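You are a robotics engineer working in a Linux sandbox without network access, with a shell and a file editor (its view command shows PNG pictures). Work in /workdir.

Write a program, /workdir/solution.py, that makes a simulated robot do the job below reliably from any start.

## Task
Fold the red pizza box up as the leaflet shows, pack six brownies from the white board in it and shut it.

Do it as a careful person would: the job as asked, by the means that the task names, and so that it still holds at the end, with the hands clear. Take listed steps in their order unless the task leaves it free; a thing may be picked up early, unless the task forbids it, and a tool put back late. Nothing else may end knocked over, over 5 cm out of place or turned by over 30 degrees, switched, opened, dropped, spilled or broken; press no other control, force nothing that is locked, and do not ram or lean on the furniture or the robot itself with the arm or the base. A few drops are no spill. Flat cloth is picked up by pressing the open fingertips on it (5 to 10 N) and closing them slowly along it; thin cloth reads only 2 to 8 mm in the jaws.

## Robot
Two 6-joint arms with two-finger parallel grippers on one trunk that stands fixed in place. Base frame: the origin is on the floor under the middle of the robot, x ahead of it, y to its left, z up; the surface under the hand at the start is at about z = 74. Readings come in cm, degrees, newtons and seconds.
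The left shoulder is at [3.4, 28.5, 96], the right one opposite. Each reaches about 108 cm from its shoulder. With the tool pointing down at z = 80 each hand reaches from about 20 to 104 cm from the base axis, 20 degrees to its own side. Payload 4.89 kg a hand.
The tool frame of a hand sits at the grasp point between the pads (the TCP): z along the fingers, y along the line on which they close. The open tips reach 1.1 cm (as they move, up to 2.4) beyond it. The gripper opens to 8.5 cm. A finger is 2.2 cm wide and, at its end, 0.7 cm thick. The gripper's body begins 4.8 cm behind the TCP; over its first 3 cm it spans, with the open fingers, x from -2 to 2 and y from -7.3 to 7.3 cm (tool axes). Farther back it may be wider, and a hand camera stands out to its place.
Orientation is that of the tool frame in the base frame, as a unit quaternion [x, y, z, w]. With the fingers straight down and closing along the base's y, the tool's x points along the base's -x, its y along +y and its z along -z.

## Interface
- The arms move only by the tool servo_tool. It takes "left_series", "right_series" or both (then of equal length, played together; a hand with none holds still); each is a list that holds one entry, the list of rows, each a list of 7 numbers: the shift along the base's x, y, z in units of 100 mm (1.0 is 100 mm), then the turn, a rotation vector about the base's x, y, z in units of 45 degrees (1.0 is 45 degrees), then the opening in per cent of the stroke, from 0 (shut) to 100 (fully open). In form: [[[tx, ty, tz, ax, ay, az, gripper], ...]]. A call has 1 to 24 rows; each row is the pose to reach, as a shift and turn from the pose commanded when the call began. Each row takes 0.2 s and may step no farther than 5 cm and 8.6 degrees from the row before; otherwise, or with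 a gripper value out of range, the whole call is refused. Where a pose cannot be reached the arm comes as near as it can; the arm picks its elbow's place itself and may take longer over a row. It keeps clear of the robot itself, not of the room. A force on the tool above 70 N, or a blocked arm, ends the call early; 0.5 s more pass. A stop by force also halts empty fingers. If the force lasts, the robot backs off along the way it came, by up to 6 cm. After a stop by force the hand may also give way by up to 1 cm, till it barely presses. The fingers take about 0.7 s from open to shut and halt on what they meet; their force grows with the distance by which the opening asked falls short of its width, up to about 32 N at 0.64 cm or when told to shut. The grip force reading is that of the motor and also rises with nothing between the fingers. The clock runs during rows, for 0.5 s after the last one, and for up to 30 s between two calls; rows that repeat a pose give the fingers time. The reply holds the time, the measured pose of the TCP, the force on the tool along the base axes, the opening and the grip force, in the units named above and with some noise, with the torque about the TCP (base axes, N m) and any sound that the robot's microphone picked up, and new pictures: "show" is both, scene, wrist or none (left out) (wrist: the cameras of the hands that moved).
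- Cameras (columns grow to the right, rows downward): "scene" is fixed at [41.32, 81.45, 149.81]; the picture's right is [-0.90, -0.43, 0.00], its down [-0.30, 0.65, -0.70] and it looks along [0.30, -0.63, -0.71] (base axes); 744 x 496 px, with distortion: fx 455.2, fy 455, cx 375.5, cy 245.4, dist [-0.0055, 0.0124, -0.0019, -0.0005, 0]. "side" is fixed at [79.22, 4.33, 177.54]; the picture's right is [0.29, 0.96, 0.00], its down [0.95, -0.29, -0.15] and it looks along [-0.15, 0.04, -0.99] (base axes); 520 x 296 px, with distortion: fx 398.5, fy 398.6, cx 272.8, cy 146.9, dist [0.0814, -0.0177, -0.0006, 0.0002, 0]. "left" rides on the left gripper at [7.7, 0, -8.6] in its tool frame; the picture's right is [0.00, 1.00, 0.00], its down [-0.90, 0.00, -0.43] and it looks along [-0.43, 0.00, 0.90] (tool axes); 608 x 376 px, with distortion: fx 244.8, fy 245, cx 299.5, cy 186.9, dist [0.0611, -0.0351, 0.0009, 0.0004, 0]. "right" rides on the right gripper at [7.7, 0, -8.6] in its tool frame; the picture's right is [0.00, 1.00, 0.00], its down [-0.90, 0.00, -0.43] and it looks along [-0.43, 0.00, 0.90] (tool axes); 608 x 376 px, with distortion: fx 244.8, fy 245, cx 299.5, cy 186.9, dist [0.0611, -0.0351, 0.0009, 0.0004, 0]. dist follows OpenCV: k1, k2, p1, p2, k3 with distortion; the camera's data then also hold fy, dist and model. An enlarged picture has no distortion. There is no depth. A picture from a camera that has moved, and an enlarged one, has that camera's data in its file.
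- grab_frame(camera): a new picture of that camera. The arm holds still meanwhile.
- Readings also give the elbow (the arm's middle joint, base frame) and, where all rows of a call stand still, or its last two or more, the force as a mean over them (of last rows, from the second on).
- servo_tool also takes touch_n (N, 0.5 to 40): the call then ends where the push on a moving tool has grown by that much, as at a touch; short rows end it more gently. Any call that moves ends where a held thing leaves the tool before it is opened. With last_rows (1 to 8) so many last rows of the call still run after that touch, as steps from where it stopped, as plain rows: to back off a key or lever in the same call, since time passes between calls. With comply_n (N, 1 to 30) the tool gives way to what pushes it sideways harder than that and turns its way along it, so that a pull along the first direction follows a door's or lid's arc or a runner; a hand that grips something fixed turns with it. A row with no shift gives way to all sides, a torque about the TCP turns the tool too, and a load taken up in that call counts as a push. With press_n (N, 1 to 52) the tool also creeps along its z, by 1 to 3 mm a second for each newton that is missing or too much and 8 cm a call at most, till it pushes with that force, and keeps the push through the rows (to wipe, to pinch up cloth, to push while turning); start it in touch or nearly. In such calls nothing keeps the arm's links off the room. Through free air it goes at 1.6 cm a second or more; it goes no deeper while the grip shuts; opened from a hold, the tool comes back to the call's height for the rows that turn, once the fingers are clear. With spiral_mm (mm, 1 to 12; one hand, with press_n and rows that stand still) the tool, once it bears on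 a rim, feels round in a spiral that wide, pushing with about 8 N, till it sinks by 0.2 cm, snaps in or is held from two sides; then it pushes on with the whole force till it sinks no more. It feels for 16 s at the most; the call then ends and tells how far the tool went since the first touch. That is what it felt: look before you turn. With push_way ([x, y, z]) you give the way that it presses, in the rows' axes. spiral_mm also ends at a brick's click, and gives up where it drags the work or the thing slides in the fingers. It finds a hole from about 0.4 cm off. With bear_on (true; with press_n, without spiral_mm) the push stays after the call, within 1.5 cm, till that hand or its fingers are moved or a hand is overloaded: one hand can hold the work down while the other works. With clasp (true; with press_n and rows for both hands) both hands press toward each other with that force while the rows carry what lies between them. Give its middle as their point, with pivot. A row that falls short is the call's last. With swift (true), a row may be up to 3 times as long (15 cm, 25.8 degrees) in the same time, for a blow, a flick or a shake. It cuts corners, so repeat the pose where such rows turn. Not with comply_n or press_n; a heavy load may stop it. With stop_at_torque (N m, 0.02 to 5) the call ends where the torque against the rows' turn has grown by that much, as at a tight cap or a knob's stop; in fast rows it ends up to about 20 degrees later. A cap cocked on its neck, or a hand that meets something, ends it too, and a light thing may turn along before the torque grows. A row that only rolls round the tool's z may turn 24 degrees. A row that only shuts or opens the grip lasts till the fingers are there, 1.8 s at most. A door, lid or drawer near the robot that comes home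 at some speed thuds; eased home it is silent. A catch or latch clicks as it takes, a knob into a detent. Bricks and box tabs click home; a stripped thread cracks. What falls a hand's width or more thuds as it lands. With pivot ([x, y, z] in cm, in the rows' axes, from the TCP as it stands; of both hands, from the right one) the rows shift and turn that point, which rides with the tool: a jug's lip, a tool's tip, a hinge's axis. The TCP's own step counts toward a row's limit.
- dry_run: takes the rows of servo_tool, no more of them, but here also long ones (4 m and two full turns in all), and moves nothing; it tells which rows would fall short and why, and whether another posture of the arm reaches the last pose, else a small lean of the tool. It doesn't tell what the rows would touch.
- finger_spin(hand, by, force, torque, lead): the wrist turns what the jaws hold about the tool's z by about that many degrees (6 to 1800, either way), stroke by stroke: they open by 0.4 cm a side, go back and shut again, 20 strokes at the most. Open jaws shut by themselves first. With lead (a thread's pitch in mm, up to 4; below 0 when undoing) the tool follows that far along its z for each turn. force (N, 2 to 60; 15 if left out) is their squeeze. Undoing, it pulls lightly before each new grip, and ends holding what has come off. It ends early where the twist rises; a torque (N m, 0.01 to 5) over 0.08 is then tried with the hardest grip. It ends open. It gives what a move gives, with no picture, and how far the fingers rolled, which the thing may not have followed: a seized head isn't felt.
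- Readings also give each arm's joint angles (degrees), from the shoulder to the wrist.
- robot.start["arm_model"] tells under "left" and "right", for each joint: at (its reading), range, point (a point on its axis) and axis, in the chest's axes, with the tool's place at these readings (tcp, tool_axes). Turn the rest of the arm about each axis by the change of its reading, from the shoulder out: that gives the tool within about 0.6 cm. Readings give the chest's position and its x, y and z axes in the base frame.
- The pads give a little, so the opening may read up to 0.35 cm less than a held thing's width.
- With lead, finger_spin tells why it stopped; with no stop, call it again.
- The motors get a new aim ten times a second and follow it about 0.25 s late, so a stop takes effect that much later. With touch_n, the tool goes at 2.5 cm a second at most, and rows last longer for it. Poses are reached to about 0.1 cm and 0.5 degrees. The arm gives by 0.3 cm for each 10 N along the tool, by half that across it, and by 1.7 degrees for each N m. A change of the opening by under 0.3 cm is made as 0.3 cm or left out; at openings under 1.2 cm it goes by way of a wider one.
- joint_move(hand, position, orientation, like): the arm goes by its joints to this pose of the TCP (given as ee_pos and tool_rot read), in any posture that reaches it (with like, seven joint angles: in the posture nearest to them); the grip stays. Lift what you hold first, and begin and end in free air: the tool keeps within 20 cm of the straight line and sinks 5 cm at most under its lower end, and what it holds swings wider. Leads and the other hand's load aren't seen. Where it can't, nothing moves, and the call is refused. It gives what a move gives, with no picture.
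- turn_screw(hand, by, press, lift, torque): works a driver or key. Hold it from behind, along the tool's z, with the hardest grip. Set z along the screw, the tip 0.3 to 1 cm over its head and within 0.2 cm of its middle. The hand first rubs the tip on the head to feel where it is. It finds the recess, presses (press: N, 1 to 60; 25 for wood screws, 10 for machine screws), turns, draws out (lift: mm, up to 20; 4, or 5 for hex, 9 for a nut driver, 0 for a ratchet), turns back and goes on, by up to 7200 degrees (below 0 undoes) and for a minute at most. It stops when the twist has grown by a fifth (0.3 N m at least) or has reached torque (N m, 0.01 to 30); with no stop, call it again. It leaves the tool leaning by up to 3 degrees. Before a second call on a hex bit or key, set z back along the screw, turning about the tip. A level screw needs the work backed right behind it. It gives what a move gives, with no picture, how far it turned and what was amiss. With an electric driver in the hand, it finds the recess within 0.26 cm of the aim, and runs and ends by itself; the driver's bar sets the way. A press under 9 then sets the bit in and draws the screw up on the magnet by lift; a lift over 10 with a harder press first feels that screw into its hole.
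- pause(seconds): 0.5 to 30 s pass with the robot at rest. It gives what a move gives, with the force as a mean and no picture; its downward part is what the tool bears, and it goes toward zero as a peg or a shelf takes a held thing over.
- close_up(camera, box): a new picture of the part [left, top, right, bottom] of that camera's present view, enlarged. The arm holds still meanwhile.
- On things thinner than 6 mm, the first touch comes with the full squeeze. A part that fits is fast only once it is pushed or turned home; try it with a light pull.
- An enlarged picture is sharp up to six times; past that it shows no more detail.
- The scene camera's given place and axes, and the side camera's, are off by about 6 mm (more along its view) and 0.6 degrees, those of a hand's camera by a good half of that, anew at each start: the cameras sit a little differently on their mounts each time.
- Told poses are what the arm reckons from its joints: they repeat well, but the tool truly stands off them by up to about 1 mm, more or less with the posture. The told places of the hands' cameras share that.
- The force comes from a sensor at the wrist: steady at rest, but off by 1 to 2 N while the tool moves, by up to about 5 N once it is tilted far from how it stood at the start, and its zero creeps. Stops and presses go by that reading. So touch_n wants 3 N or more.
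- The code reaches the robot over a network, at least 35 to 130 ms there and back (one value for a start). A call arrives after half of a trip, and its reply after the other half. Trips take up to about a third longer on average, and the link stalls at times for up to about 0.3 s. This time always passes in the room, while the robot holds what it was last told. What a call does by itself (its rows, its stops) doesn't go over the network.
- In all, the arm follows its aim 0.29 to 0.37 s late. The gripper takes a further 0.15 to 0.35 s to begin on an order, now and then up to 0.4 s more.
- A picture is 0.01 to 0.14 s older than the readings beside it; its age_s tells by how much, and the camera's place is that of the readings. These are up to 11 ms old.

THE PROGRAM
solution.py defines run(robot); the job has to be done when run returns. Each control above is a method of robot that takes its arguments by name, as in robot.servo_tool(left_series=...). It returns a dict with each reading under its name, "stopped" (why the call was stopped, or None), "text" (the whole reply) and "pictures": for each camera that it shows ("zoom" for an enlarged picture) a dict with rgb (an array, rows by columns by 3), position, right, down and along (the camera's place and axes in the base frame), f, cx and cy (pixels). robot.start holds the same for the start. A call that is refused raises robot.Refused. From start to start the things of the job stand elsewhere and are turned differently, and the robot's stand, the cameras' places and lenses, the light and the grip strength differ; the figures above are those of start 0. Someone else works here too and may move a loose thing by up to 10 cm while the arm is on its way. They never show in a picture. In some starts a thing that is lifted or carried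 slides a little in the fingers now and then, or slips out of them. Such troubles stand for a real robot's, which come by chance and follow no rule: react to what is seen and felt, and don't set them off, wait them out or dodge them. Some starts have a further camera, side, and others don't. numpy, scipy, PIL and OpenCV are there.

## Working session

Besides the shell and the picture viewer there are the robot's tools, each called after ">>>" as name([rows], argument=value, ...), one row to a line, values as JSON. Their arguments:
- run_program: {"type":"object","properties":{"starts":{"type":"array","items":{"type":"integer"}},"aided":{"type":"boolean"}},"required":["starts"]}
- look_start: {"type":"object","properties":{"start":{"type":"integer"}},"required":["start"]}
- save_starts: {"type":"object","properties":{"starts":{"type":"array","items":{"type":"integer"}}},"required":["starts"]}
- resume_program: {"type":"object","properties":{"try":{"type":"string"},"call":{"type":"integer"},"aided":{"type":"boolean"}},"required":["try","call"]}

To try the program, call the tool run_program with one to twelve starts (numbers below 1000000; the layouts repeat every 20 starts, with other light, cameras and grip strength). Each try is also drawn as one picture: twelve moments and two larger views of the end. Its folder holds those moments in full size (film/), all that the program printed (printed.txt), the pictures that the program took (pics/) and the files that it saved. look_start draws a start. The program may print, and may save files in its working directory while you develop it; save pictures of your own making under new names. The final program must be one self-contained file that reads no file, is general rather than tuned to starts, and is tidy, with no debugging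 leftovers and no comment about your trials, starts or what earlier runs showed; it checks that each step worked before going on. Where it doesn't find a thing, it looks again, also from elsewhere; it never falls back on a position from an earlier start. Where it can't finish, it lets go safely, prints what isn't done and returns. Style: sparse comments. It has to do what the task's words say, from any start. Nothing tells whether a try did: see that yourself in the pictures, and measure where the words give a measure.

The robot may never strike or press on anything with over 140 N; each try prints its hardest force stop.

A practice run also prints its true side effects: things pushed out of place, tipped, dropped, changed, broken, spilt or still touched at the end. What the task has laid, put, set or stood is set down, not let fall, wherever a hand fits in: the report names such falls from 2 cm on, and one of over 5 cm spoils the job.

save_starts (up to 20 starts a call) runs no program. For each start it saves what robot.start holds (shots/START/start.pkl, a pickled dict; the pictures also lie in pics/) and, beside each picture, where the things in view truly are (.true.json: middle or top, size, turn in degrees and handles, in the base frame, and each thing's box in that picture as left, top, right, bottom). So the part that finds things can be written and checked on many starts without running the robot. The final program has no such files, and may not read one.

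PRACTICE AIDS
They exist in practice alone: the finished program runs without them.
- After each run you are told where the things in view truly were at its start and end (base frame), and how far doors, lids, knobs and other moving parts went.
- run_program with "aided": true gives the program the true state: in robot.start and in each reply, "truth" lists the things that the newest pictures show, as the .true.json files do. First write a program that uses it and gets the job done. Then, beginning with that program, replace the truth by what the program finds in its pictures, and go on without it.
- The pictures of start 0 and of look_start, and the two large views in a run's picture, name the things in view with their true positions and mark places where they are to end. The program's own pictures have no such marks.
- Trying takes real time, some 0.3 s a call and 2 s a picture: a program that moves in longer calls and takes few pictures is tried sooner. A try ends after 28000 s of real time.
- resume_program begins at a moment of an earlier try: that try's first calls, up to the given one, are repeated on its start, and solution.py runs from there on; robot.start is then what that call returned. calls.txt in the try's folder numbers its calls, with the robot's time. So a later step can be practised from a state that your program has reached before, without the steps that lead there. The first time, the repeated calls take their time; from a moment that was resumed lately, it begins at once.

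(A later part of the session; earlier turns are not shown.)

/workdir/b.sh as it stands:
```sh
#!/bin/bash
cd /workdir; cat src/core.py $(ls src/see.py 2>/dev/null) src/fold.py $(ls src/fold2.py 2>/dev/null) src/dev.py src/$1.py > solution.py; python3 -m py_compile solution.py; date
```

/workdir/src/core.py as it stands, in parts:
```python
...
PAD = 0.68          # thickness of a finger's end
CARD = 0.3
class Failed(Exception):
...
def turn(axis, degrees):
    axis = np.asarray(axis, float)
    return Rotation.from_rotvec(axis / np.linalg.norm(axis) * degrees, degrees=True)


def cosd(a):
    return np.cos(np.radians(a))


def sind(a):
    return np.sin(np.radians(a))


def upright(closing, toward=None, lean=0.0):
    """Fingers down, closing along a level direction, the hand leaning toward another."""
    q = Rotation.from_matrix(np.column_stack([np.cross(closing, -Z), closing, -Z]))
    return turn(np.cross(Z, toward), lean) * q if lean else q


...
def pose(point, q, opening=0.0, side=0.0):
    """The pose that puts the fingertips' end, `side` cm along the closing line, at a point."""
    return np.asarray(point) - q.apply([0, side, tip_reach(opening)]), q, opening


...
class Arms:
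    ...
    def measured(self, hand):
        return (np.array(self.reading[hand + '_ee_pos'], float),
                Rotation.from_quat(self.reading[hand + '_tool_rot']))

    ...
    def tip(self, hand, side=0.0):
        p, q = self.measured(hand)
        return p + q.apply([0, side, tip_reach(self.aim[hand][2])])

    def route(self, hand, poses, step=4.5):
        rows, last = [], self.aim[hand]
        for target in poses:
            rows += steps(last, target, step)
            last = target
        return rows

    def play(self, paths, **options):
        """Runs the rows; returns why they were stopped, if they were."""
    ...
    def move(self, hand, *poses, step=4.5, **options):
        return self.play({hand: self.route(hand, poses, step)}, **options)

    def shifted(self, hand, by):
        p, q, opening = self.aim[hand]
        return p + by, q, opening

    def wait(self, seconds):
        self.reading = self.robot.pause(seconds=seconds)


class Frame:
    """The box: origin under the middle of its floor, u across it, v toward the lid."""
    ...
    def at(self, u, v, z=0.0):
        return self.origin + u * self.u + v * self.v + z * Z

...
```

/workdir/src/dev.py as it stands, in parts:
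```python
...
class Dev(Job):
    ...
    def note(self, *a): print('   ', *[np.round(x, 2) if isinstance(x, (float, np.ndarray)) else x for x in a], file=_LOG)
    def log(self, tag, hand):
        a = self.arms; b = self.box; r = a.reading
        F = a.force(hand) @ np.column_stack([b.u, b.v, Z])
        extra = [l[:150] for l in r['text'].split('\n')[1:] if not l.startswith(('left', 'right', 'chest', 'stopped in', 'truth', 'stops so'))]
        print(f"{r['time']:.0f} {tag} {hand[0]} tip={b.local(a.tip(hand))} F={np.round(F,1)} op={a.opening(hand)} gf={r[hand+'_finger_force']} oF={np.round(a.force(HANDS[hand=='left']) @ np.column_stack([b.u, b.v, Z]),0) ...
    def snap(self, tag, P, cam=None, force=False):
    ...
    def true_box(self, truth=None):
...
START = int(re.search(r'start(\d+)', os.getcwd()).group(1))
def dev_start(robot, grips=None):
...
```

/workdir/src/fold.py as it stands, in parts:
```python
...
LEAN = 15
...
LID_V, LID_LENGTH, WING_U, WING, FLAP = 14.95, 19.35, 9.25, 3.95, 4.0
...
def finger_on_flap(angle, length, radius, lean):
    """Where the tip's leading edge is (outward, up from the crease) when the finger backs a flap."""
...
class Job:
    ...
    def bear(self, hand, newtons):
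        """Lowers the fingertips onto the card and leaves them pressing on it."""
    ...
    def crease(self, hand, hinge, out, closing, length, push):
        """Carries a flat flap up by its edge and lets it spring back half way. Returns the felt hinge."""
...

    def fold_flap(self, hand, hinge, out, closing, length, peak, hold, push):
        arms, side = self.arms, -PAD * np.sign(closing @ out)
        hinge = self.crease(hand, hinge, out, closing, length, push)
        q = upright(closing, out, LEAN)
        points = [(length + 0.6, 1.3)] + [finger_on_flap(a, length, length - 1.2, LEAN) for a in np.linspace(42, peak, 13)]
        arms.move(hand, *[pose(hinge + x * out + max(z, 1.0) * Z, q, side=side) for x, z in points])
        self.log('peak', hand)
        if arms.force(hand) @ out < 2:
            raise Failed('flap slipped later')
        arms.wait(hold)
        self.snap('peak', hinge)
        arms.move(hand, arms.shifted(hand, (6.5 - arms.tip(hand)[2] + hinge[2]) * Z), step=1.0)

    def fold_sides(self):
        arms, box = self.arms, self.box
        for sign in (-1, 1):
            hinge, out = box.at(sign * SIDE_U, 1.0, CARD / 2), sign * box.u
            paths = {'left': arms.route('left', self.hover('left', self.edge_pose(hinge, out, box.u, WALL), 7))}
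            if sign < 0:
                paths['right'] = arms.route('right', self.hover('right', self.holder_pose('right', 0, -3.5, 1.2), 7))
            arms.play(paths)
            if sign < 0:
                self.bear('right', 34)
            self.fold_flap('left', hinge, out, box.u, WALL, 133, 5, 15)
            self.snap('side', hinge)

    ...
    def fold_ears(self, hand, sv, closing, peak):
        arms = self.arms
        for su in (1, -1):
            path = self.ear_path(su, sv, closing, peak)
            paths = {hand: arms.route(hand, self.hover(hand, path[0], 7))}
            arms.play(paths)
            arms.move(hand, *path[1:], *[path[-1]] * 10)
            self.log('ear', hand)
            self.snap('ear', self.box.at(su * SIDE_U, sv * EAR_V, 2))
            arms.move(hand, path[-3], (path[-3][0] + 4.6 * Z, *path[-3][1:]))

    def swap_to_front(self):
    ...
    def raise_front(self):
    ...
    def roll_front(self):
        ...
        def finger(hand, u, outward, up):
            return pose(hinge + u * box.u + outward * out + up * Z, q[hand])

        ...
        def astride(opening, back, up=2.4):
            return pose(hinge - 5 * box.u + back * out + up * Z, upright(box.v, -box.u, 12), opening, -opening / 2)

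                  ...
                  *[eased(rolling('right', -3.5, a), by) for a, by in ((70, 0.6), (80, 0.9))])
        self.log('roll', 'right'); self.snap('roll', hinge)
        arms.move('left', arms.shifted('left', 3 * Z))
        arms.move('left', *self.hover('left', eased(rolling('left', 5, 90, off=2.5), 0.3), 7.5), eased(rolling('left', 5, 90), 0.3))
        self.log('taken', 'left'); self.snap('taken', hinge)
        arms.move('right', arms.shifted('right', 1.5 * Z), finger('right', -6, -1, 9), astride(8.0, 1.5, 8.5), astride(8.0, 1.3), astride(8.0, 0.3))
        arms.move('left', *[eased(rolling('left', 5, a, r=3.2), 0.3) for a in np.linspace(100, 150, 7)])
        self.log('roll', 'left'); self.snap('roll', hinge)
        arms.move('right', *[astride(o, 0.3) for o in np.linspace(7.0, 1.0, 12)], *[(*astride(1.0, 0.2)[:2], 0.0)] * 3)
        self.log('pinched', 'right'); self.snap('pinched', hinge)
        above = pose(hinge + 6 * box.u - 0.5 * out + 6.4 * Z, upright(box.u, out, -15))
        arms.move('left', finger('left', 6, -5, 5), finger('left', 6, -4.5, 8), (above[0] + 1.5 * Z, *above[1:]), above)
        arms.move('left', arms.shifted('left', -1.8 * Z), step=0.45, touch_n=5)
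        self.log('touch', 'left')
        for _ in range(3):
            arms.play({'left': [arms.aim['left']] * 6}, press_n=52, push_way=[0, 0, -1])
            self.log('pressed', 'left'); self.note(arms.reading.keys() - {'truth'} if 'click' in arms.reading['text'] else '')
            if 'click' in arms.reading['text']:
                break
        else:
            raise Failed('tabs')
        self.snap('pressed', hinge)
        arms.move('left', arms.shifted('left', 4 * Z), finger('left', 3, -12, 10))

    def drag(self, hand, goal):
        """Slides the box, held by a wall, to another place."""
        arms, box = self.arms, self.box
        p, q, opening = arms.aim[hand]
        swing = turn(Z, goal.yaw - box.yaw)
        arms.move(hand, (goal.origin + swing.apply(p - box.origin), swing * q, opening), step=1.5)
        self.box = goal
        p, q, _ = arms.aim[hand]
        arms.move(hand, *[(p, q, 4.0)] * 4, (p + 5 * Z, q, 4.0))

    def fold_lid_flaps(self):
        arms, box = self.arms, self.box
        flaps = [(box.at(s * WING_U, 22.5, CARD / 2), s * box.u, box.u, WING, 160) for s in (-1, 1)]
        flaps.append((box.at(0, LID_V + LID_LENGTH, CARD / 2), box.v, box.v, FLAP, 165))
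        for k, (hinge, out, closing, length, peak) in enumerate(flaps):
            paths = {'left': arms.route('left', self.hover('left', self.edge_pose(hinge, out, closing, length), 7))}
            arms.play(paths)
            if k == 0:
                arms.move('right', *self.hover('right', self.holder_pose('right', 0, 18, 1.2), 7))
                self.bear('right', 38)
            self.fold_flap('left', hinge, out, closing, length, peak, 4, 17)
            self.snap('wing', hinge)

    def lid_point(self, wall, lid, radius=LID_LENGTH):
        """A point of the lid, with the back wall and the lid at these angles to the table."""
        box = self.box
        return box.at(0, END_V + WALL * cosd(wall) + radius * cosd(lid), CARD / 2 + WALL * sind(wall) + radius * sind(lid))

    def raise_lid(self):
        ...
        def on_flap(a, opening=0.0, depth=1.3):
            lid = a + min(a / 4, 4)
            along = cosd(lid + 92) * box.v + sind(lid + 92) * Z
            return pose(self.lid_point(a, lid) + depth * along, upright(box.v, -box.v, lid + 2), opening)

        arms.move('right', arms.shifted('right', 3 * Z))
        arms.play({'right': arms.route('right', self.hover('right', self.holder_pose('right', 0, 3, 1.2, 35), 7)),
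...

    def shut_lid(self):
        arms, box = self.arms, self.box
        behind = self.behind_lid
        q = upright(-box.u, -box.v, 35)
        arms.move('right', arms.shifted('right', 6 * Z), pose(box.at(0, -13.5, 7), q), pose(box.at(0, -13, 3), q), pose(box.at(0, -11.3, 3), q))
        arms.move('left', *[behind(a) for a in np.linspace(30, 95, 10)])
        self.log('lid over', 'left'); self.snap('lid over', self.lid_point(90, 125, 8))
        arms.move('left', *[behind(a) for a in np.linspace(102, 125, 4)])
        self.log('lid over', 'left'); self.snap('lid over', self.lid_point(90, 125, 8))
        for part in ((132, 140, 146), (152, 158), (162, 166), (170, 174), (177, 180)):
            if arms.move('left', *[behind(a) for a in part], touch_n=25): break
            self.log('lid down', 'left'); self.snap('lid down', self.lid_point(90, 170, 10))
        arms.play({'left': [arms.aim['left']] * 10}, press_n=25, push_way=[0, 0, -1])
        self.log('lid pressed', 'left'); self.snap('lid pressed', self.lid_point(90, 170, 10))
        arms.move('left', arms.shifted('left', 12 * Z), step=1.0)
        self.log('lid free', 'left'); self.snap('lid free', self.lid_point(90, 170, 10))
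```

View /workdir/v/a.png

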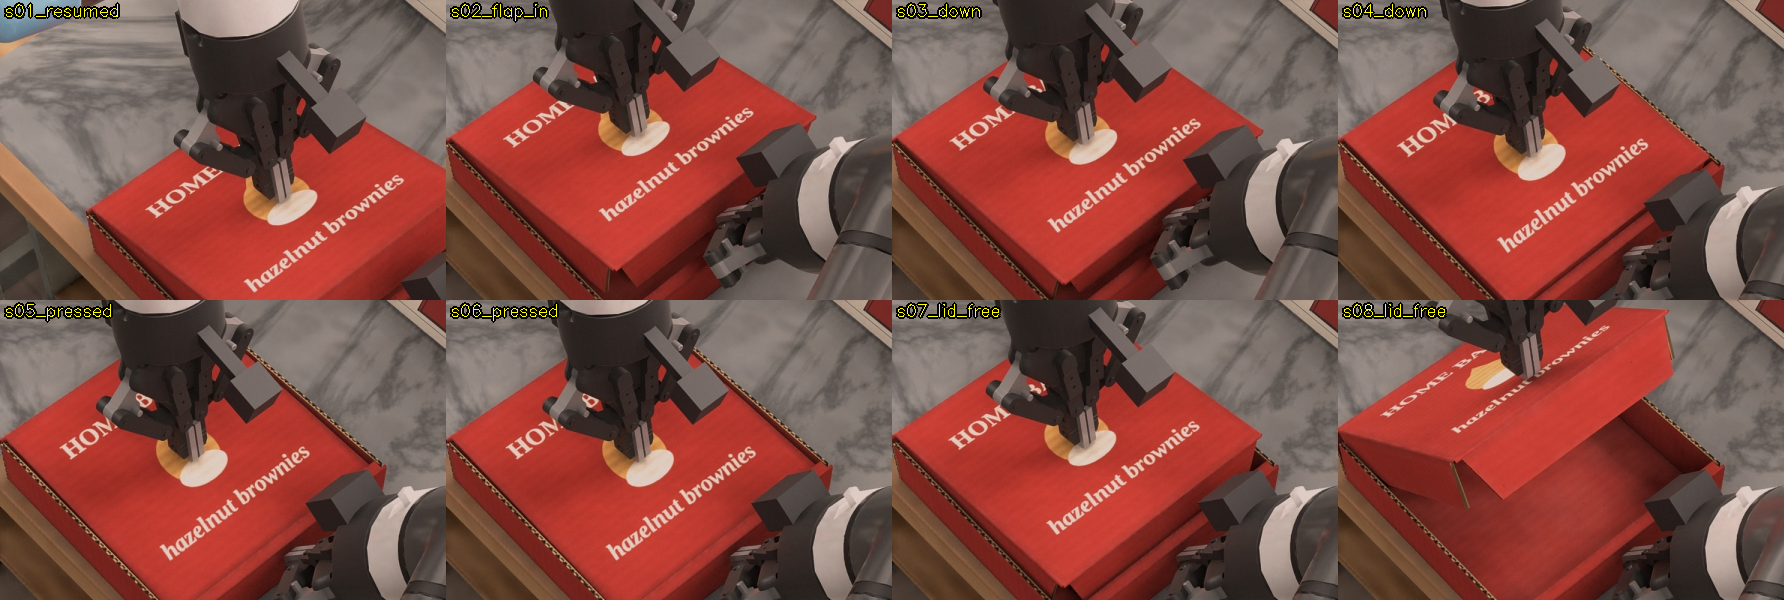

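```bash
cd /workdir
python3 - <<'E'
s=open('src/fold.py').read()
a=s.index("    def fold_flap(self"); b=s.index("    def fold_sides(self")
s=s[:a]+'''    def fold_flap(self, hand, hinge, out, closing, length, peak, hold, push):
        arms, side = self.arms, -PAD * np.sign(closing @ out)
        hinge = self.crease(hand, hinge, out, closing, length, push)
        poses = [pose(hinge + (length + 0.6) * out + 1.3 * Z, upright(closing, out, LEAN), side=side)]
        for a in np.linspace(42, peak, int(peak / 11)):
            lean = np.interp(a, [135, 170], [LEAN, 2])
            x, z = finger_on_flap(a, length, length - 1.2, lean)
            poses.append(pose(hinge + x * out + z * Z, upright(closing, out, lean), side=side))
        arms.move(hand, *poses)
        self.log('peak', hand)
        arms.wait(hold)
        self.snap('peak', hinge)
        arms.move(hand, arms.shifted(hand, (6.5 - arms.tip(hand)[2] + hinge[2]) * Z), step=1.0)

'''+s[b:]
s=s.replace("*[path[-1]] * 10)","*[path[-1]] * (10 if peak < 150 else 16))")
a=s.index("        arms.move('right', *[astride(o, 0.3) for o in np.linspace(7.0, 1.0, 12)]"); b=s.index("        self.snap('pressed', hinge)")
s=s[:a]+'''        arms.move('right', *[astride(o, 0.3) for o in np.linspace(7.0, 1.0, 14)], *[(*astride(1.0, 0.2)[:2], 0.0)] * 3)
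        self.log('pinched', 'right')
        above = pose(hinge + 6 * box.u - 0.5 * out + 6.4 * Z, upright(box.u, out, -15))
        arms.move('left', finger('left', 6, -5, 5), finger('left', 6, -4.5, 8), (above[0] + 1.5 * Z, *above[1:]), above)
        self.log('pinched', 'right'); self.snap('pinched', hinge)
        arms.play({'right': [arms.aim['right']] * 6}, press_n=25, bear_on=True, push_way=[0, 0, -1])
        self.log('bearing', 'right')
        arms.move('left', arms.shifted('left', -1.8 * Z), step=0.45, touch_n=5)
        self.log('touch', 'left')
        for _ in range(3):
            arms.play({'left': [arms.aim['left']] * 8}, press_n=52, push_way=[0, 0, -1])
            self.log('pressed', 'left')
            if 'click' in arms.reading['text']:
                break
        else:
            raise Failed('tabs')
        arms.play({'left': [arms.aim['left']] * 5}, press_n=45, push_way=[0, 0, -1])
        self.log('pressed', 'left')
'''+s[b:]
s=s.replace('''        p, q, opening = arms.aim[hand]
        swing = turn(Z, goal.yaw - box.yaw)
''','''        (p, q), opening = arms.measured(hand), arms.aim[hand][2]
        swing = turn(Z, goal.yaw - box.yaw)
''')
s=s.replace("arms.move(hand, (goal.origin + swing.apply(p - box.origin), swing * q, opening), step=1.5)","arms.move(hand, (p, q, opening), (goal.origin + swing.apply(p - box.origin), swing * q, opening), step=1.5)")
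s=s.replace('''        flaps = [(box.at(s * WING_U, 22.5, CARD / 2), s * box.u, box.u, WING, 160) for s in (-1, 1)]
        flaps.append((box.at(0, LID_V + LID_LENGTH, CARD / 2), box.v, box.v, FLAP, 165))''','''        flaps = [(box.at(s * WING_U, 22.5, CARD / 2), s * box.u, box.u, WING, peak) for s, peak in ((-1, self.peaks[0]), (1, self.peaks[1]))]
        flaps.append((box.at(0, LID_V + LID_LENGTH, CARD / 2), box.v, box.v, FLAP, self.peaks[2]))''')
s=s.replace("self.fold_flap('left', hinge, out, closing, length, peak, 4, 17)","self.fold_flap('left', hinge, out, closing, length, peak, 4 if peak > 150 else 0.5, 17)")
s=s.replace('''            lid = a + min(a / 4, 4)
            along = cosd(lid + 92) * box.v + sind(lid + 92) * Z
            return pose(self.lid_point(a, lid) + depth * along, upright(box.v, -box.v, lid + 2), opening)
''','''            lid = a + min(a / 4, 4)
            flap = lid + min(self.peaks[2] * 0.56, 92)
            along = cosd(flap) * box.v + sind(flap) * Z
            return pose(self.lid_point(a, lid) + depth * along, upright(box.v, -box.v, flap - 90), opening)
''')
a=s.index("    def shut_lid(self")
s=s[:a]+'''    def shut_lid(self):
        arms, box = self.arms, self.box
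        behind, P = self.behind_lid, self.lid_point(90, 150, 8)
        q = upright(box.v, -box.u, 40)
        ramp = pose(box.at(-9.15, 4.5, 6.4) + q.apply([1.1, 0, 0]), q)
        arms.move('right', arms.shifted('right', 7 * Z), (ramp[0] + 2 * Z, *ramp[1:]), ramp)
        self.bear('right', 12)
        self.snap('ramp', P)
        arms.move('left', *[behind(a) for a in np.linspace(30, 115, 12)])
        self.log('lid over', 'left'); self.snap('lid over', P)
        for part in ((122, 128), (133, 138), (143, 148), (153, 158)):
            stop = arms.move('left', *[behind(a) for a in part], touch_n=18)
            self.log('lid down', 'left'); self.snap('lid down', P)
            if stop: raise Failed('wing')
        q = upright(-box.u, -box.v, 35)

        def corner(v, z):
            return pose(box.at(0, v, z) + q.apply([1.1, 0, 0]), q)

        arms.move('right', arms.shifted('right', 1.0 * Z - 3 * box.u), pose(box.at(-13, -13, 7), upright(box.v, -box.u, 20)), corner(-13, 7.1))
        arms.move('left', behind(163), behind(166))
        self.log('down', 'left'); self.snap('down', P)
        arms.move('right', corner(-8.7, 7.1), step=1.0)
        self.log('flap in', 'right'); self.snap('flap in', P)
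        arms.move('left', behind(169), behind(171.5), touch_n=15)
        self.log('down', 'left'); self.snap('down', P)
        arms.move('right', corner(-12, 7.1), corner(-12, 4), corner(-10.3, 4))
        arms.move('left', behind(175), behind(179), touch_n=15)
        arms.play({'left': [arms.aim['left']] * 8}, press_n=12, push_way=[0, 0, -1])
        self.log('pressed', 'left'); self.snap('pressed', P)
        arms.wait(8)
        arms.move('left', arms.shifted('left', 3 * Z), step=0.5)
        self.log('lid free', 'left'); self.snap('lid free', P)
        arms.play({'left': arms.route('left', [arms.shifted('left', 14 * Z)]), 'right': arms.route('right', [arms.shifted('right', 14 * Z - 5 * box.v)])})
        for _ in range(2):
            arms.wait(6)
            self.snap('lid free', P, 'left')
'''
open('src/fold.py','w').write(s)
E
cat > src/m1.py <<'E'

def grip_test(job, robot):
    arms = job.arms
    B = [t for t in robot.start['truth'] if t['name'] == 'brownie']
    job.note(B[0])
    q0 = upright(Y)
    for t, o in zip(B, (4.56, 4.5, 4.45, 4.4, 4.35, 4.28)):
        yaw = (t['yaw'] + 45) % 90 - 45
        q = turn(Z, yaw) * q0; c = np.array([*t['centre'][:2], 75.5])
        arms.move('right', pose(c + 5 * Z, q, 6.2), pose(c, q, 6.2), pose(c, q, 5.0), pose(c, q, 5.0))
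        job.log('at', 'right')
        arms.move('right', *[pose(c, q, o)] * 4)
        job.log(f'grip {o}', 'right'); f0 = arms.reading['right_mean force']
        arms.move('right', pose(c + 3 * Z, q, o), step=1.5)
        arms.wait(1.5)
        job.log('lifted', 'right'); job.note(f0, arms.reading['right_mean force']); job.snap('lifted', c, 'right')
        job.note([(x['centre'], x['yaw']) for x in job.truth if x['name'] == 'brownie' and np.hypot(*(np.array(x['centre'][:2]) - c[:2])) < 3])
        arms.move('right', pose(c + 0.05 * Z, q, o), step=1.5)
        arms.move('right', *[pose(c, q, 6)] * 3, pose(c + 5 * Z, q, 6))

def run(robot):
    job = dev_start(robot)
    job.true_box(robot.start['truth'])
    if START == 111:
        return grip_test(job, robot)
    job.peaks = {11: (100, 168, 178), 31: (100, 168, 145), 51: (100, 168, 115), 71: (168, 168, 100), 91: (125, 168, 145)}[START]
    try:
        job.snaps = False
        job.fold_sides()
        job.snap('sides', job.box.at(0, 0), force=True); job.true_box()
        job.fold_ears('left', 1, job.box.u, 168)
        job.swap_to_front()
        job.fold_ears('right', -1, job.box.v, 140)
        job.snap('ears', job.box.at(0, 0), force=True)
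        job.true_box()
        job.raise_front()
        job.snap('raised', job.box.at(0, 0), force=True)
        job.true_box()
        job.roll_front()
        job.drag('right', Frame(61, 15.5, 0, 74))
        job.snap('dragged', job.box.at(0, 0), force=True); job.true_box()
        job.fold_lid_flaps()
        job.snap('wings', job.box.at(0, 20), force=True); job.true_box()
        job.raise_lid()
        job.snaps = True
        job.shut_lid()
    except Failed as e:
        job.note('FAILED', str(e)); job.snap('failed', job.box.at(0, 0), force=True)
E
./b.sh m1; python3 - <<'E'
import sys; sys.path.insert(0,'/workdir/src')
from core import *
q=upright(Y,-X,40); print(q.apply(np.eye(3)))
q=upright(-X,-Y,35); print(q.apply(np.eye(3)))
E
```

```text
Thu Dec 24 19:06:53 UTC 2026
[[-0.76604444  0.         -0.64278761]
 [ 0.          1.          0.        ]
 [ 0.64278761  0.         -0.76604444]]
[[ 0.         -0.81915204 -0.57357644]
 [-1.          0.          0.        ]
 [ 0.          0.57357644 -0.81915204]]
```

>>> run_program(starts=[11,31,51,71,91,111], aided=true)

```text
start 11: the program ran to its end; ended at 321 s after 137 calls; force stops 0; side effects: none; picture: runs/033_start11/film.png
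truly, at the start (base frame, cm): red pizza box middle [62.8, 26.2, 74.1], turned -5.0 degrees; brownie middle [57.7, -6.5, 76.2], turned 89.0 degrees; red pizza box inside top [62.8, 26.4, 74.3], turned -5.0 degrees; brownie middle [57.7, -14.5, 76.2], turned 86.0 degrees; brownie middle [65.7, -6.5, 76.2], turned 93.0 degrees; brownie middle [65.7, -14.5, 76.2], turned 96.0 degrees; brownie middle [73.7, -14.4, 76.2], turned 87.0 degrees; brownie middle [73.7, -6.4, 76.2], turned 94.0 degrees; skinning box front clip middle [67.0, -30.1, 74.6], turned to 0.0 degrees (shut 0.0, open 90.0); skinning box right clip middle [56.7, -37.5, 74.6], turned to 0.0 degrees (shut 0.0, open 90.0); skinning box lid middle [67.0, -37.5, 75.7], turned -180.0 degrees; red pizza box left front ear middle [49.8, 14.4, 74.1], turned to -0.0 degrees (shut 90.0, open 0.0); red pizza box left side middle [50.8, 27.1, 74.1], turned to 0.0 degrees (shut 90.0, open 0.0); skinning box back clip middle [67.0, -44.8, 74.6], turned to 0.0 degrees (shut 0.0, open 90.0); red pizza box front wall middle [61.8, 13.6, 74.1], turned to -0.0 degrees (shut 90.0, open 0.0); red pizza box wall top middle [61.6, 10.9, 74.1], turned to -0.0 degrees (shut 90.0, open 0.0)
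truly, at the end (base frame, cm): red pizza box middle [60.6, 8.3, 74.1], turned 0.0 degrees; brownie middle [57.7, -6.6, 76.2], turned 88.0 degrees; red pizza box inside top [60.6, 8.4, 74.3], turned 0.0 degrees; brownie middle [57.7, -14.6, 76.2], turned 85.0 degrees; brownie middle [65.7, -6.5, 76.2], turned 92.0 degrees; brownie middle [65.7, -14.5, 76.2], turned 95.0 degrees; brownie middle [73.7, -14.5, 76.2], turned 86.0 degrees; brownie middle [73.7, -6.5, 76.2], turned 93.0 degrees; red pizza box lid flap middle [60.4, 26.8, 95.8], turned to 100.4 degrees (shut 90.0, open 0.0); red pizza box wall top middle [60.6, -1.6, 78.9], turned to 92.4 degrees (shut 90.0, open 0.0); red pizza box lid middle [60.4, 25.4, 86.4], turned to 27.7 degrees (shut 90.0, open 0.0); red pizza box front wall middle [60.6, -1.9, 76.6], turned to 89.4 degrees (shut 90.0, open 0.0); red pizza box inner wall middle [60.6, -1.2, 76.6], turned to 86.7 degrees (shut 90.0, open 0.0); red pizza box right lid wing middle [69.6, 23.8, 87.4], turned to 92.2 degrees (shut 90.0, open 0.0); red pizza box left front ear middle [54.0, -1.6, 76.5], turned to 89.6 degrees (shut 90.0, open 0.0); red pizza box right front ear middle [67.4, -1.5, 76.6], turned to 89.6 degrees (shut 90.0, open 0.0)
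truly, parts that move: skinning box front clip turns from 0 (shut) to 90 (open) degrees: 0 at the start, 0 to 0 on the way, 0 at the end; skinning box right clip turns from 0 (shut) to 90 (open) degrees: 0 at the start, 0 to 0 on the way, 0 at the end; red pizza box left front ear turns from 90 (shut) to 0 (open) degrees: -0 at the start, -0 to 136.8 on the way, 89.6 at the end; red pizza box left side turns from 90 (shut) to 0 (open) degrees: 0 at the start, 0 to 132 on the way, 91.6 at the end; skinning box back clip turns from 0 (shut) to 90 (open) degrees: 0 at the start, 0 to 0 on the way, 0 at the end; red pizza box front wall turns from 90 (shut) to 0 (open) degrees: -0 at the start, -0 to 91.9 on the way, 89.4 at the end; red pizza box wall top turns from 90 (shut) to 0 (open) degrees: -0 at the start, -0 to 94.3 on the way, 92.4 at the end; red pizza box left back ear turns from 90 (shut) to 0 (open) degrees: 0 at the start, 0 to 159.2 on the way, 90.8 at the end

start 31: the program ran to its end; ended at 224 s after 90 calls; force stops 0; side effects: cake box lid is still touched; cake box flap is still touched; picture: runs/033_start31/film.png
truly, at the start (base frame, cm): red pizza box middle [62.8, 26.2, 74.1], turned -5.0 degrees; brownie middle [57.7, -6.5, 76.2], turned 89.0 degrees; red pizza box inside top [62.8, 26.4, 74.3], turned -5.0 degrees; brownie middle [57.7, -14.5, 76.2], turned 86.0 degrees; brownie middle [65.7, -6.5, 76.2], turned 93.0 degrees; brownie middle [65.7, -14.5, 76.2], turned 96.0 degrees; brownie middle [73.7, -14.4, 76.2], turned 87.0 degrees; brownie middle [73.7, -6.4, 76.2], turned 94.0 degrees; red pizza box left front ear middle [49.8, 14.4, 74.1], turned to -0.0 degrees (shut 90.0, open 0.0); red pizza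 box left side middle [50.8, 27.1, 74.1], turned to 0.0 degrees (shut 90.0, open 0.0); red pizza box front wall middle [61.8, 13.6, 74.1], turned to -0.0 degrees (shut 90.0, open 0.0); skinning box front clip middle [67.0, -30.1, 74.6], turned to 0.0 degrees (shut 0.0, open 90.0); red pizza box wall top middle [61.6, 10.9, 74.1], turned to -0.0 degrees (shut 90.0, open 0.0); skinning box lid middle [67.0, -37.5, 75.7], turned -180.0 degrees; red pizza box inner wall middle [61.4, 8.2, 74.1], turned to 0.0 degrees (shut 90.0, open 0.0); skinning box right clip middle [56.7, -37.5, 74.6], turned to 0.0 degrees (shut 0.0, open 90.0)
truly, at the end (base frame, cm): red pizza box middle [61.0, 15.4, 74.2], turned 0.0 degrees; brownie middle [57.7, -6.5, 76.2], turned 89.0 degrees; red pizza box inside top [61.0, 15.5, 74.3], turned 0.0 degrees; brownie middle [57.7, -14.5, 76.2], turned 86.0 degrees; brownie middle [65.7, -6.5, 76.2], turned 93.0 degrees; brownie middle [65.7, -14.5, 76.2], turned 96.0 degrees; brownie middle [73.7, -14.4, 76.2], turned 87.0 degrees; brownie middle [73.7, -6.4, 76.2], turned 94.0 degrees; red pizza box lid flap middle [61.2, 51.6, 74.1], turned to -0.0 degrees (shut 90.0, open 0.0); red pizza box back wall middle [61.1, 28.0, 74.1], turned to -0.2 degrees (shut 90.0, open 0.0); red pizza box lid middle [61.2, 40.0, 74.1], turned to 0.2 degrees (shut 90.0, open 0.0); red pizza box left back ear middle [54.1, 25.1, 76.6], turned to 92.4 degrees (shut 90.0, open 0.0); red pizza box right back ear middle [68.0, 25.1, 76.6], turned to 91.7 degrees (shut 90.0, open 0.0); red pizza box right lid wing middle [70.2, 40.3, 76.0], turned to 93.9 degrees (shut 90.0, open 0.0); red pizza box left lid wing middle [50.8, 40.4, 75.7], turned to 54.1 degrees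 (shut 90.0, open 0.0); red pizza box left side middle [51.3, 15.4, 76.6], turned to 89.6 degrees (shut 90.0, open 0.0)
truly, parts that move: red pizza box left front ear turns from 90 (shut) to 0 (open) degrees: -0 at the start, -0.1 to 137.3 on the way, 89.6 at the end; red pizza box left side turns from 90 (shut) to 0 (open) degrees: 0 at the start, 0 to 134 on the way, 89.6 at the end; red pizza box front wall turns from 90 (shut) to 0 (open) degrees: -0 at the start, -0 to 91.4 on the way, 89.4 at the end; skinning box front clip turns from 0 (shut) to 90 (open) degrees: 0 at the start, 0 to 0 on the way, 0 at the end; red pizza box wall top turns from 90 (shut) to 0 (open) degrees: -0 at the start, -0 to 94.4 on the way, 92.7 at the end; red pizza box inner wall turns from 90 (shut) to 0 (open) degrees: 0 at the start, 0 to 123 on the way, 86.4 at the end; skinning box right clip turns from 0 (shut) to 90 (open) degrees: 0 at the start, 0 to 0 on the way, 0 at the end; red pizza box left back ear turns from 90 (shut) to 0 (open) degrees: 0 at the start, -0.1 to 161 on the way, 92.4 at the end

start 51: the program ran to its end; ended at 276 s after 119 calls; force stops 0; side effects: cake box lid is still touched; cake box flap is still touched; picture: runs/033_start51/film.png
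truly, at the start (base frame, cm): red pizza box middle [62.8, 26.2, 74.1], turned -5.0 degrees; brownie middle [57.7, -6.6, 76.2], turned 88.0 degrees; red pizza box inside top [62.8, 26.3, 74.3], turned -5.0 degrees; brownie middle [57.7, -14.6, 76.2], turned 85.0 degrees; brownie middle [65.7, -6.5, 76.2], turned 93.0 degrees; brownie middle [65.7, -14.5, 76.2], turned 96.0 degrees; brownie middle [73.7, -14.4, 76.2], turned 86.0 degrees; brownie middle [73.7, -6.4, 76.2], turned 94.0 degrees; skinning box front clip middle [67.0, -30.1, 74.6], turned to 0.0 degrees (shut 0.0, open 90.0); skinning box right clip middle [56.7, -37.5, 74.6], turned to 0.0 degrees (shut 0.0, open 90.0); skinning box lid middle [67.0, -37.5, 75.7], turned -180.0 degrees; skinning box back clip middle [67.0, -44.9, 74.6], turned to 0.0 degrees (shut 0.0, open 90.0); white board middle [65.7, -10.5, 74.5], turned -90.0 degrees; skinning box left clip middle [77.3, -37.5, 74.6], turned to 0.0 degrees (shut 0.0, open 90.0); red pizza box front wall middle [61.8, 13.6, 74.1], turned to -0.0 degrees (shut 90.0, open 0.0); red pizza box wall top middle [61.6, 10.9, 74.1], turned to -0.0 degrees (shut 90.0, open 0.0)
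truly, at the end (base frame, cm): red pizza box middle [61.4, 8.3, 74.1], turned 1.0 degrees; brownie middle [57.7, -6.6, 76.2], turned 88.0 degrees; red pizza box inside top [61.4, 8.4, 74.3], turned 1.0 degrees; brownie middle [57.7, -14.6, 76.2], turned 85.0 degrees; brownie middle [65.7, -6.5, 76.2], turned 92.0 degrees; brownie middle [65.7, -14.5, 76.2], turned 95.0 degrees; brownie middle [73.7, -14.5, 76.2], turned 86.0 degrees; brownie middle [73.7, -6.5, 76.2], turned 93.0 degrees; red pizza box lid middle [61.3, 15.8, 88.3], turned to 14.8 degrees (shut 90.0, open 0.0); red pizza box left back ear middle [54.4, 17.8, 76.5], turned to 95.4 degrees (shut 90.0, open 0.0); red pizza box right lid wing middle [70.4, 14.0, 88.1], turned to 93.4 degrees (shut 90.0, open 0.0); red pizza box back wall middle [61.3, 18.4, 76.6], turned to 90.7 degrees (shut 90.0, open 0.0); red pizza box left lid wing middle [50.9, 14.2, 88.2], turned to 51.8 degrees (shut 90.0, open 0.0); red pizza box lid flap middle [61.3, 11.3, 97.1], turned to 86.5 degrees (shut 90.0, open 0.0); red pizza box left side middle [51.8, 8.2, 76.6], turned to 91.5 degrees (shut 90.0, open 0.0); red pizza box right back ear middle [68.3, 17.9, 76.6], turned to 95.4 degrees (shut 90.0, open 0.0)
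truly, parts that move: skinning box front clip turns from 0 (shut) to 90 (open) degrees: 0 at the start, 0 to 0 on the way, 0 at the end; skinning box right clip turns from 0 (shut) to 90 (open) degrees: 0 at the start, 0 to 0 on the way, 0 at the end; skinning box back clip turns from 0 (shut) to 90 (open) degrees: 0 at the start, 0 to 0 on the way, 0 at the end; skinning box left clip turns from 0 (shut) to 90 (open) degrees: 0 at the start, 0 to 0 on the way, 0 at the end; red pizza box front wall turns from 90 (shut) to 0 (open) degrees: -0 at the start, -0 to 93.6 on the way, 89.4 at the end; red pizza box wall top turns from 90 (shut) to 0 (open) degrees: -0 at the start, -0 to 94.3 on the way, 92.3 at the end; red pizza box left side turns from 90 (shut) to 0 (open) degrees: 0 at the start, 0 to 133.5 on the way, 91.5 at the end; red pizza box left back ear turns from 90 (shut) to 0 (open) degrees: 0 at the start, 0 to 159.3 on the way, 95.4 at the end

start 71: the program ran to its end; ended at 316 s after 137 calls; force stops 0; side effects: cake box flap is still touched; picture: runs/033_start71/film.png
truly, at the start (base frame, cm): red pizza box middle [62.8, 26.2, 74.1], turned -5.0 degrees; brownie middle [57.7, -6.6, 76.2], turned 88.0 degrees; red pizza box inside top [62.8, 26.3, 74.3], turned -5.0 degrees; brownie middle [57.7, -14.6, 76.2], turned 85.0 degrees; brownie middle [65.7, -6.5, 76.2], turned 93.0 degrees; brownie middle [65.7, -14.5, 76.2], turned 96.0 degrees; brownie middle [73.7, -14.4, 76.2], turned 86.0 degrees; brownie middle [73.7, -6.4, 76.2], turned 94.0 degrees; red pizza box front wall middle [61.8, 13.6, 74.1], turned to -0.0 degrees (shut 90.0, open 0.0); red pizza box wall top middle [61.6, 10.9, 74.1], turned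 to -0.0 degrees (shut 90.0, open 0.0); red pizza box inner wall middle [61.4, 8.2, 74.1], turned to 0.0 degrees (shut 90.0, open 0.0); red pizza box left front ear middle [49.8, 14.4, 74.1], turned to -0.0 degrees (shut 90.0, open 0.0); red pizza box left side middle [50.8, 27.1, 74.1], turned to 0.0 degrees (shut 90.0, open 0.0); red pizza box right front ear middle [73.8, 12.5, 74.1], turned to -0.0 degrees (shut 90.0, open 0.0); red pizza box right side middle [74.8, 25.2, 74.1], turned to 0.0 degrees (shut 90.0, open 0.0); red pizza box back wall middle [63.8, 38.7, 74.1], turned to -0.0 degrees (shut 90.0, open 0.0)
truly, at the end (base frame, cm): red pizza box middle [61.1, 8.2, 74.1], turned 1.0 degrees; brownie middle [57.7, -6.7, 76.2], turned 89.0 degrees; red pizza box inside top [61.1, 8.3, 74.3], turned 1.0 degrees; brownie middle [57.7, -14.7, 76.2], turned 86.0 degrees; brownie middle [65.7, -6.6, 76.2], turned 93.0 degrees; brownie middle [65.7, -14.6, 76.2], turned 96.0 degrees; brownie middle [73.8, -14.5, 76.2], turned 87.0 degrees; brownie middle [73.7, -6.5, 76.2], turned 94.0 degrees; red pizza box lid flap middle [61.0, 14.4, 98.1], turned to 53.6 degrees (shut 90.0, open 0.0); red pizza box lid middle [60.9, 18.3, 87.9], turned to 38.6 degrees (shut 90.0, open 0.0); red pizza box wall top middle [61.2, -1.7, 78.9], turned to 91.9 degrees (shut 90.0, open 0.0); red pizza box left lid wing middle [51.9, 16.3, 87.8], turned to 95.2 degrees (shut 90.0, open 0.0); red pizza box right lid wing middle [70.1, 16.5, 87.8], turned to 92.6 degrees (shut 90.0, open 0.0); red pizza box front wall middle [61.2, -2.0, 76.6], turned to 89.4 degrees (shut 90.0, open 0.0); red pizza box inner wall middle [61.1, -1.3, 76.6], turned to 87.2 degrees (shut 90.0, open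 0.0); red pizza box left front ear middle [54.4, -1.8, 76.5], turned to 89.6 degrees (shut 90.0, open 0.0)
truly, parts that move: red pizza box front wall turns from 90 (shut) to 0 (open) degrees: -0 at the start, -0 to 92.2 on the way, 89.4 at the end; red pizza box wall top turns from 90 (shut) to 0 (open) degrees: -0 at the start, -0 to 94.2 on the way, 91.9 at the end; red pizza box inner wall turns from 90 (shut) to 0 (open) degrees: 0 at the start, 0 to 123.6 on the way, 87.2 at the end; red pizza box left front ear turns from 90 (shut) to 0 (open) degrees: -0 at the start, -0.1 to 136.4 on the way, 89.6 at the end; red pizza box left side turns from 90 (shut) to 0 (open) degrees: 0 at the start, 0 to 133.4 on the way, 90.1 at the end; red pizza box right front ear turns from 90 (shut) to 0 (open) degrees: -0 at the start, -0 to 138.9 on the way, 89.6 at the end; red pizza box right side turns from 90 (shut) to 0 (open) degrees: 0 at the start, 0 to 130.3 on the way, 89.5 at the end; red pizza box back wall turns from 90 (shut) to 0 (open) degrees: -0 at the start, -0.3 to 90.6 on the way, 89.4 at the end

start 91: the program ran to its end; ended at 322 s after 137 calls; force stops 0; side effects: cake box flap is still touched; picture: runs/033_start91/film.png
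truly, at the start (base frame, cm): red pizza box middle [62.8, 26.2, 74.1], turned -5.0 degrees; brownie middle [57.7, -6.5, 76.2], turned 89.0 degrees; red pizza box inside top [62.8, 26.4, 74.3], turned -5.0 degrees; brownie middle [57.7, -14.5, 76.2], turned 86.0 degrees; brownie middle [65.7, -6.5, 76.2], turned 93.0 degrees; brownie middle [65.7, -14.5, 76.2], turned 96.0 degrees; brownie middle [73.7, -14.4, 76.2], turned 87.0 degrees; brownie middle [73.7, -6.4, 76.2], turned 94.0 degrees; skinning box right clip middle [56.7, -37.5, 74.6], turned to 0.0 degrees (shut 0.0, open 90.0); skinning box lid middle [67.0, -37.5, 75.7], turned -180.0 degrees; skinning box front clip middle [67.0, -30.1, 74.6], turned to 0.0 degrees (shut 0.0, open 90.0); skinning box back clip middle [67.0, -44.8, 74.6], turned to 0.0 degrees (shut 0.0, open 90.0); red pizza box front wall middle [61.8, 13.6, 74.1], turned to -0.0 degrees (shut 90.0, open 0.0); red pizza box wall top middle [61.6, 10.9, 74.1], turned to -0.0 degrees (shut 90.0, open 0.0); red pizza box left side middle [50.8, 27.1, 74.1], turned to 0.0 degrees (shut 90.0, open 0.0); skinning box left clip middle [77.3, -37.5, 74.6], turned to 0.0 degrees (shut 0.0, open 90.0)
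truly, at the end (base frame, cm): red pizza box middle [61.0, 8.1, 74.1], turned 1.0 degrees; brownie middle [57.7, -6.7, 76.2], turned 89.0 degrees; red pizza box inside top [61.0, 8.3, 74.3], turned 1.0 degrees; brownie middle [57.8, -14.7, 76.2], turned 86.0 degrees; brownie middle [65.7, -6.6, 76.2], turned 93.0 degrees; brownie middle [65.8, -14.6, 76.2], turned 96.0 degrees; brownie middle [73.8, -14.5, 76.2], turned 87.0 degrees; brownie middle [73.7, -6.5, 76.2], turned 94.0 degrees; red pizza box lid flap middle [60.9, 16.7, 97.9], turned to 76.2 degrees (shut 90.0, open 0.0); red pizza box lid middle [60.9, 19.6, 88.0], turned to 32.8 degrees (shut 90.0, open 0.0); red pizza box wall top middle [61.1, -1.7, 78.9], turned to 91.3 degrees (shut 90.0, open 0.0); red pizza box right lid wing middle [70.0, 17.8, 88.2], turned to 92.5 degrees (shut 90.0, open 0.0); red pizza box left lid wing middle [50.6, 17.9, 88.2], turned to 52.3 degrees (shut 90.0, open 0.0); red pizza box front wall middle [61.1, -2.0, 76.6], turned to 89.4 degrees (shut 90.0, open 0.0); red pizza box inner wall middle [61.1, -1.3, 76.6], turned to 87.8 degrees (shut 90.0, open 0.0); red pizza box left front ear middle [54.5, -1.8, 76.5], turned to 89.6 degrees (shut 90.0, open 0.0)
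truly, parts that move: skinning box right clip turns from 0 (shut) to 90 (open) degrees: 0 at the start, 0 to 0 on the way, 0 at the end; skinning box front clip turns from 0 (shut) to 90 (open) degrees: 0 at the start, 0 to 0 on the way, 0 at the end; skinning box back clip turns from 0 (shut) to 90 (open) degrees: 0 at the start, 0 to 0 on the way, 0 at the end; red pizza box front wall turns from 90 (shut) to 0 (open) degrees: -0 at the start, -0 to 91.5 on the way, 89.4 at the end; red pizza box wall top turns from 90 (shut) to 0 (open) degrees: -0 at the start, -0 to 94.3 on the way, 91.3 at the end; red pizza box left side turns from 90 (shut) to 0 (open) degrees: 0 at the start, 0 to 133.7 on the way, 91.6 at the end; skinning box left clip turns from 0 (shut) to 90 (open) degrees: 0 at the start, 0 to 0 on the way, 0 at the end; red pizza box left back ear turns from 90 (shut) to 0 (open) degrees: 0 at the start, 0 to 160.2 on the way, 98.2 at the end

start 111: the program ran to its end; ended at 60 s after 42 calls; force stops 0; side effects: none; picture: runs/033_start111/film.png
truly, at the start (base frame, cm): red pizza box middle [62.8, 26.2, 74.1], turned -5.0 degrees; brownie middle [57.7, -6.6, 76.2], turned 88.0 degrees; red pizza box inside top [62.8, 26.3, 74.3], turned -5.0 degrees; brownie middle [57.7, -14.6, 76.2], turned 85.0 degrees; brownie middle [65.7, -6.5, 76.2], turned 93.0 degrees; brownie middle [65.7, -14.5, 76.2], turned 96.0 degrees; brownie middle [73.7, -14.4, 76.2], turned 86.0 degrees; brownie middle [73.7, -6.4, 76.2], turned 94.0 degrees; skinning box front clip middle [67.0, -30.1, 74.6], turned to 0.0 degrees (shut 0.0, open 90.0); skinning box right clip middle [56.7, -37.5, 74.6], turned to 0.0 degrees (shut 0.0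, open 90.0); white board middle [65.7, -10.5, 74.5], turned -90.0 degrees; skinning box lid middle [67.0, -37.5, 75.7], turned -180.0 degrees; red pizza box back wall middle [63.8, 38.7, 74.1], turned to -0.0 degrees (shut 90.0, open 0.0); red pizza box right back ear middle [75.8, 37.7, 74.1], turned to 0.0 degrees (shut 90.0, open 0.0); red pizza box right side middle [74.8, 25.2, 74.1], turned to 0.0 degrees (shut 90.0, open 0.0); skinning box back clip middle [67.0, -44.9, 74.6], turned to 0.0 degrees (shut 0.0, open 90.0)
truly, at the end (base frame, cm): red pizza box middle [62.8, 26.2, 74.1], turned -5.0 degrees; brownie middle [57.7, -6.6, 76.2], turned 88.0 degrees; red pizza box inside top [62.8, 26.3, 74.3], turned -5.0 degrees; brownie middle [57.7, -14.6, 76.2], turned 85.0 degrees; brownie middle [65.7, -6.4, 76.2], turned 93.0 degrees; brownie middle [65.8, -14.5, 76.2], turned 96.0 degrees; brownie middle [73.8, -14.4, 76.2], turned 86.0 degrees; brownie middle [73.6, -6.4, 76.2], turned 94.0 degrees; white board middle [65.7, -10.5, 74.5], turned -89.0 degrees; red pizza box right front ear middle [73.8, 12.5, 74.1], turned to -0.0 degrees (shut 90.0, open 0.0); red pizza box inner wall middle [61.4, 8.2, 74.1], turned to 0.0 degrees (shut 90.0, open 0.0); red pizza box wall top middle [61.6, 10.9, 74.1], turned to -0.0 degrees (shut 90.0, open 0.0); red pizza box front wall middle [61.8, 13.6, 74.1], turned to -0.0 degrees (shut 90.0, open 0.0); skinning box front clip middle [67.0, -30.1, 74.6], turned to 0.0 degrees (shut 0.0, open 90.0); tea towel middle [95.5, -22.1, 76.0], its own corners [[96.9, -36.7, 74.1], [101.7, -23.0, 74.1], [90.2, -10.9, 74.1], [90.5, -21.1, 76.4]], 21% lying open; red pizza box back wall middle [63.8, 38.7, 74.1], turned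 to -0.0 degrees (shut 90.0, open 0.0)
truly, parts that move: skinning box front clip turns from 0 (shut) to 90 (open) degrees: 0 at the start, 0 to 0 on the way, 0 at the end; skinning box right clip turns from 0 (shut) to 90 (open) degrees: 0 at the start, 0 to 0 on the way, 0 at the end; red pizza box back wall turns from 90 (shut) to 0 (open) degrees: -0 at the start, -0 to -0 on the way, -0 at the end; red pizza box right back ear turns from 90 (shut) to 0 (open) degrees: 0 at the start, 0 to 0 on the way, 0 at the end; red pizza box right side turns from 90 (shut) to 0 (open) degrees: 0 at the start, 0 to 0 on the way, 0 at the end; skinning box back clip turns from 0 (shut) to 90 (open) degrees: 0 at the start, 0 to 0 on the way, 0 at the end; red pizza box inner wall turns from 90 (shut) to 0 (open) degrees: 0 at the start, 0 to 0 on the way, 0 at the end; red pizza box wall top turns from 90 (shut) to 0 (open) degrees: -0 at the start, -0 to -0 on the way, -0 at the end
```

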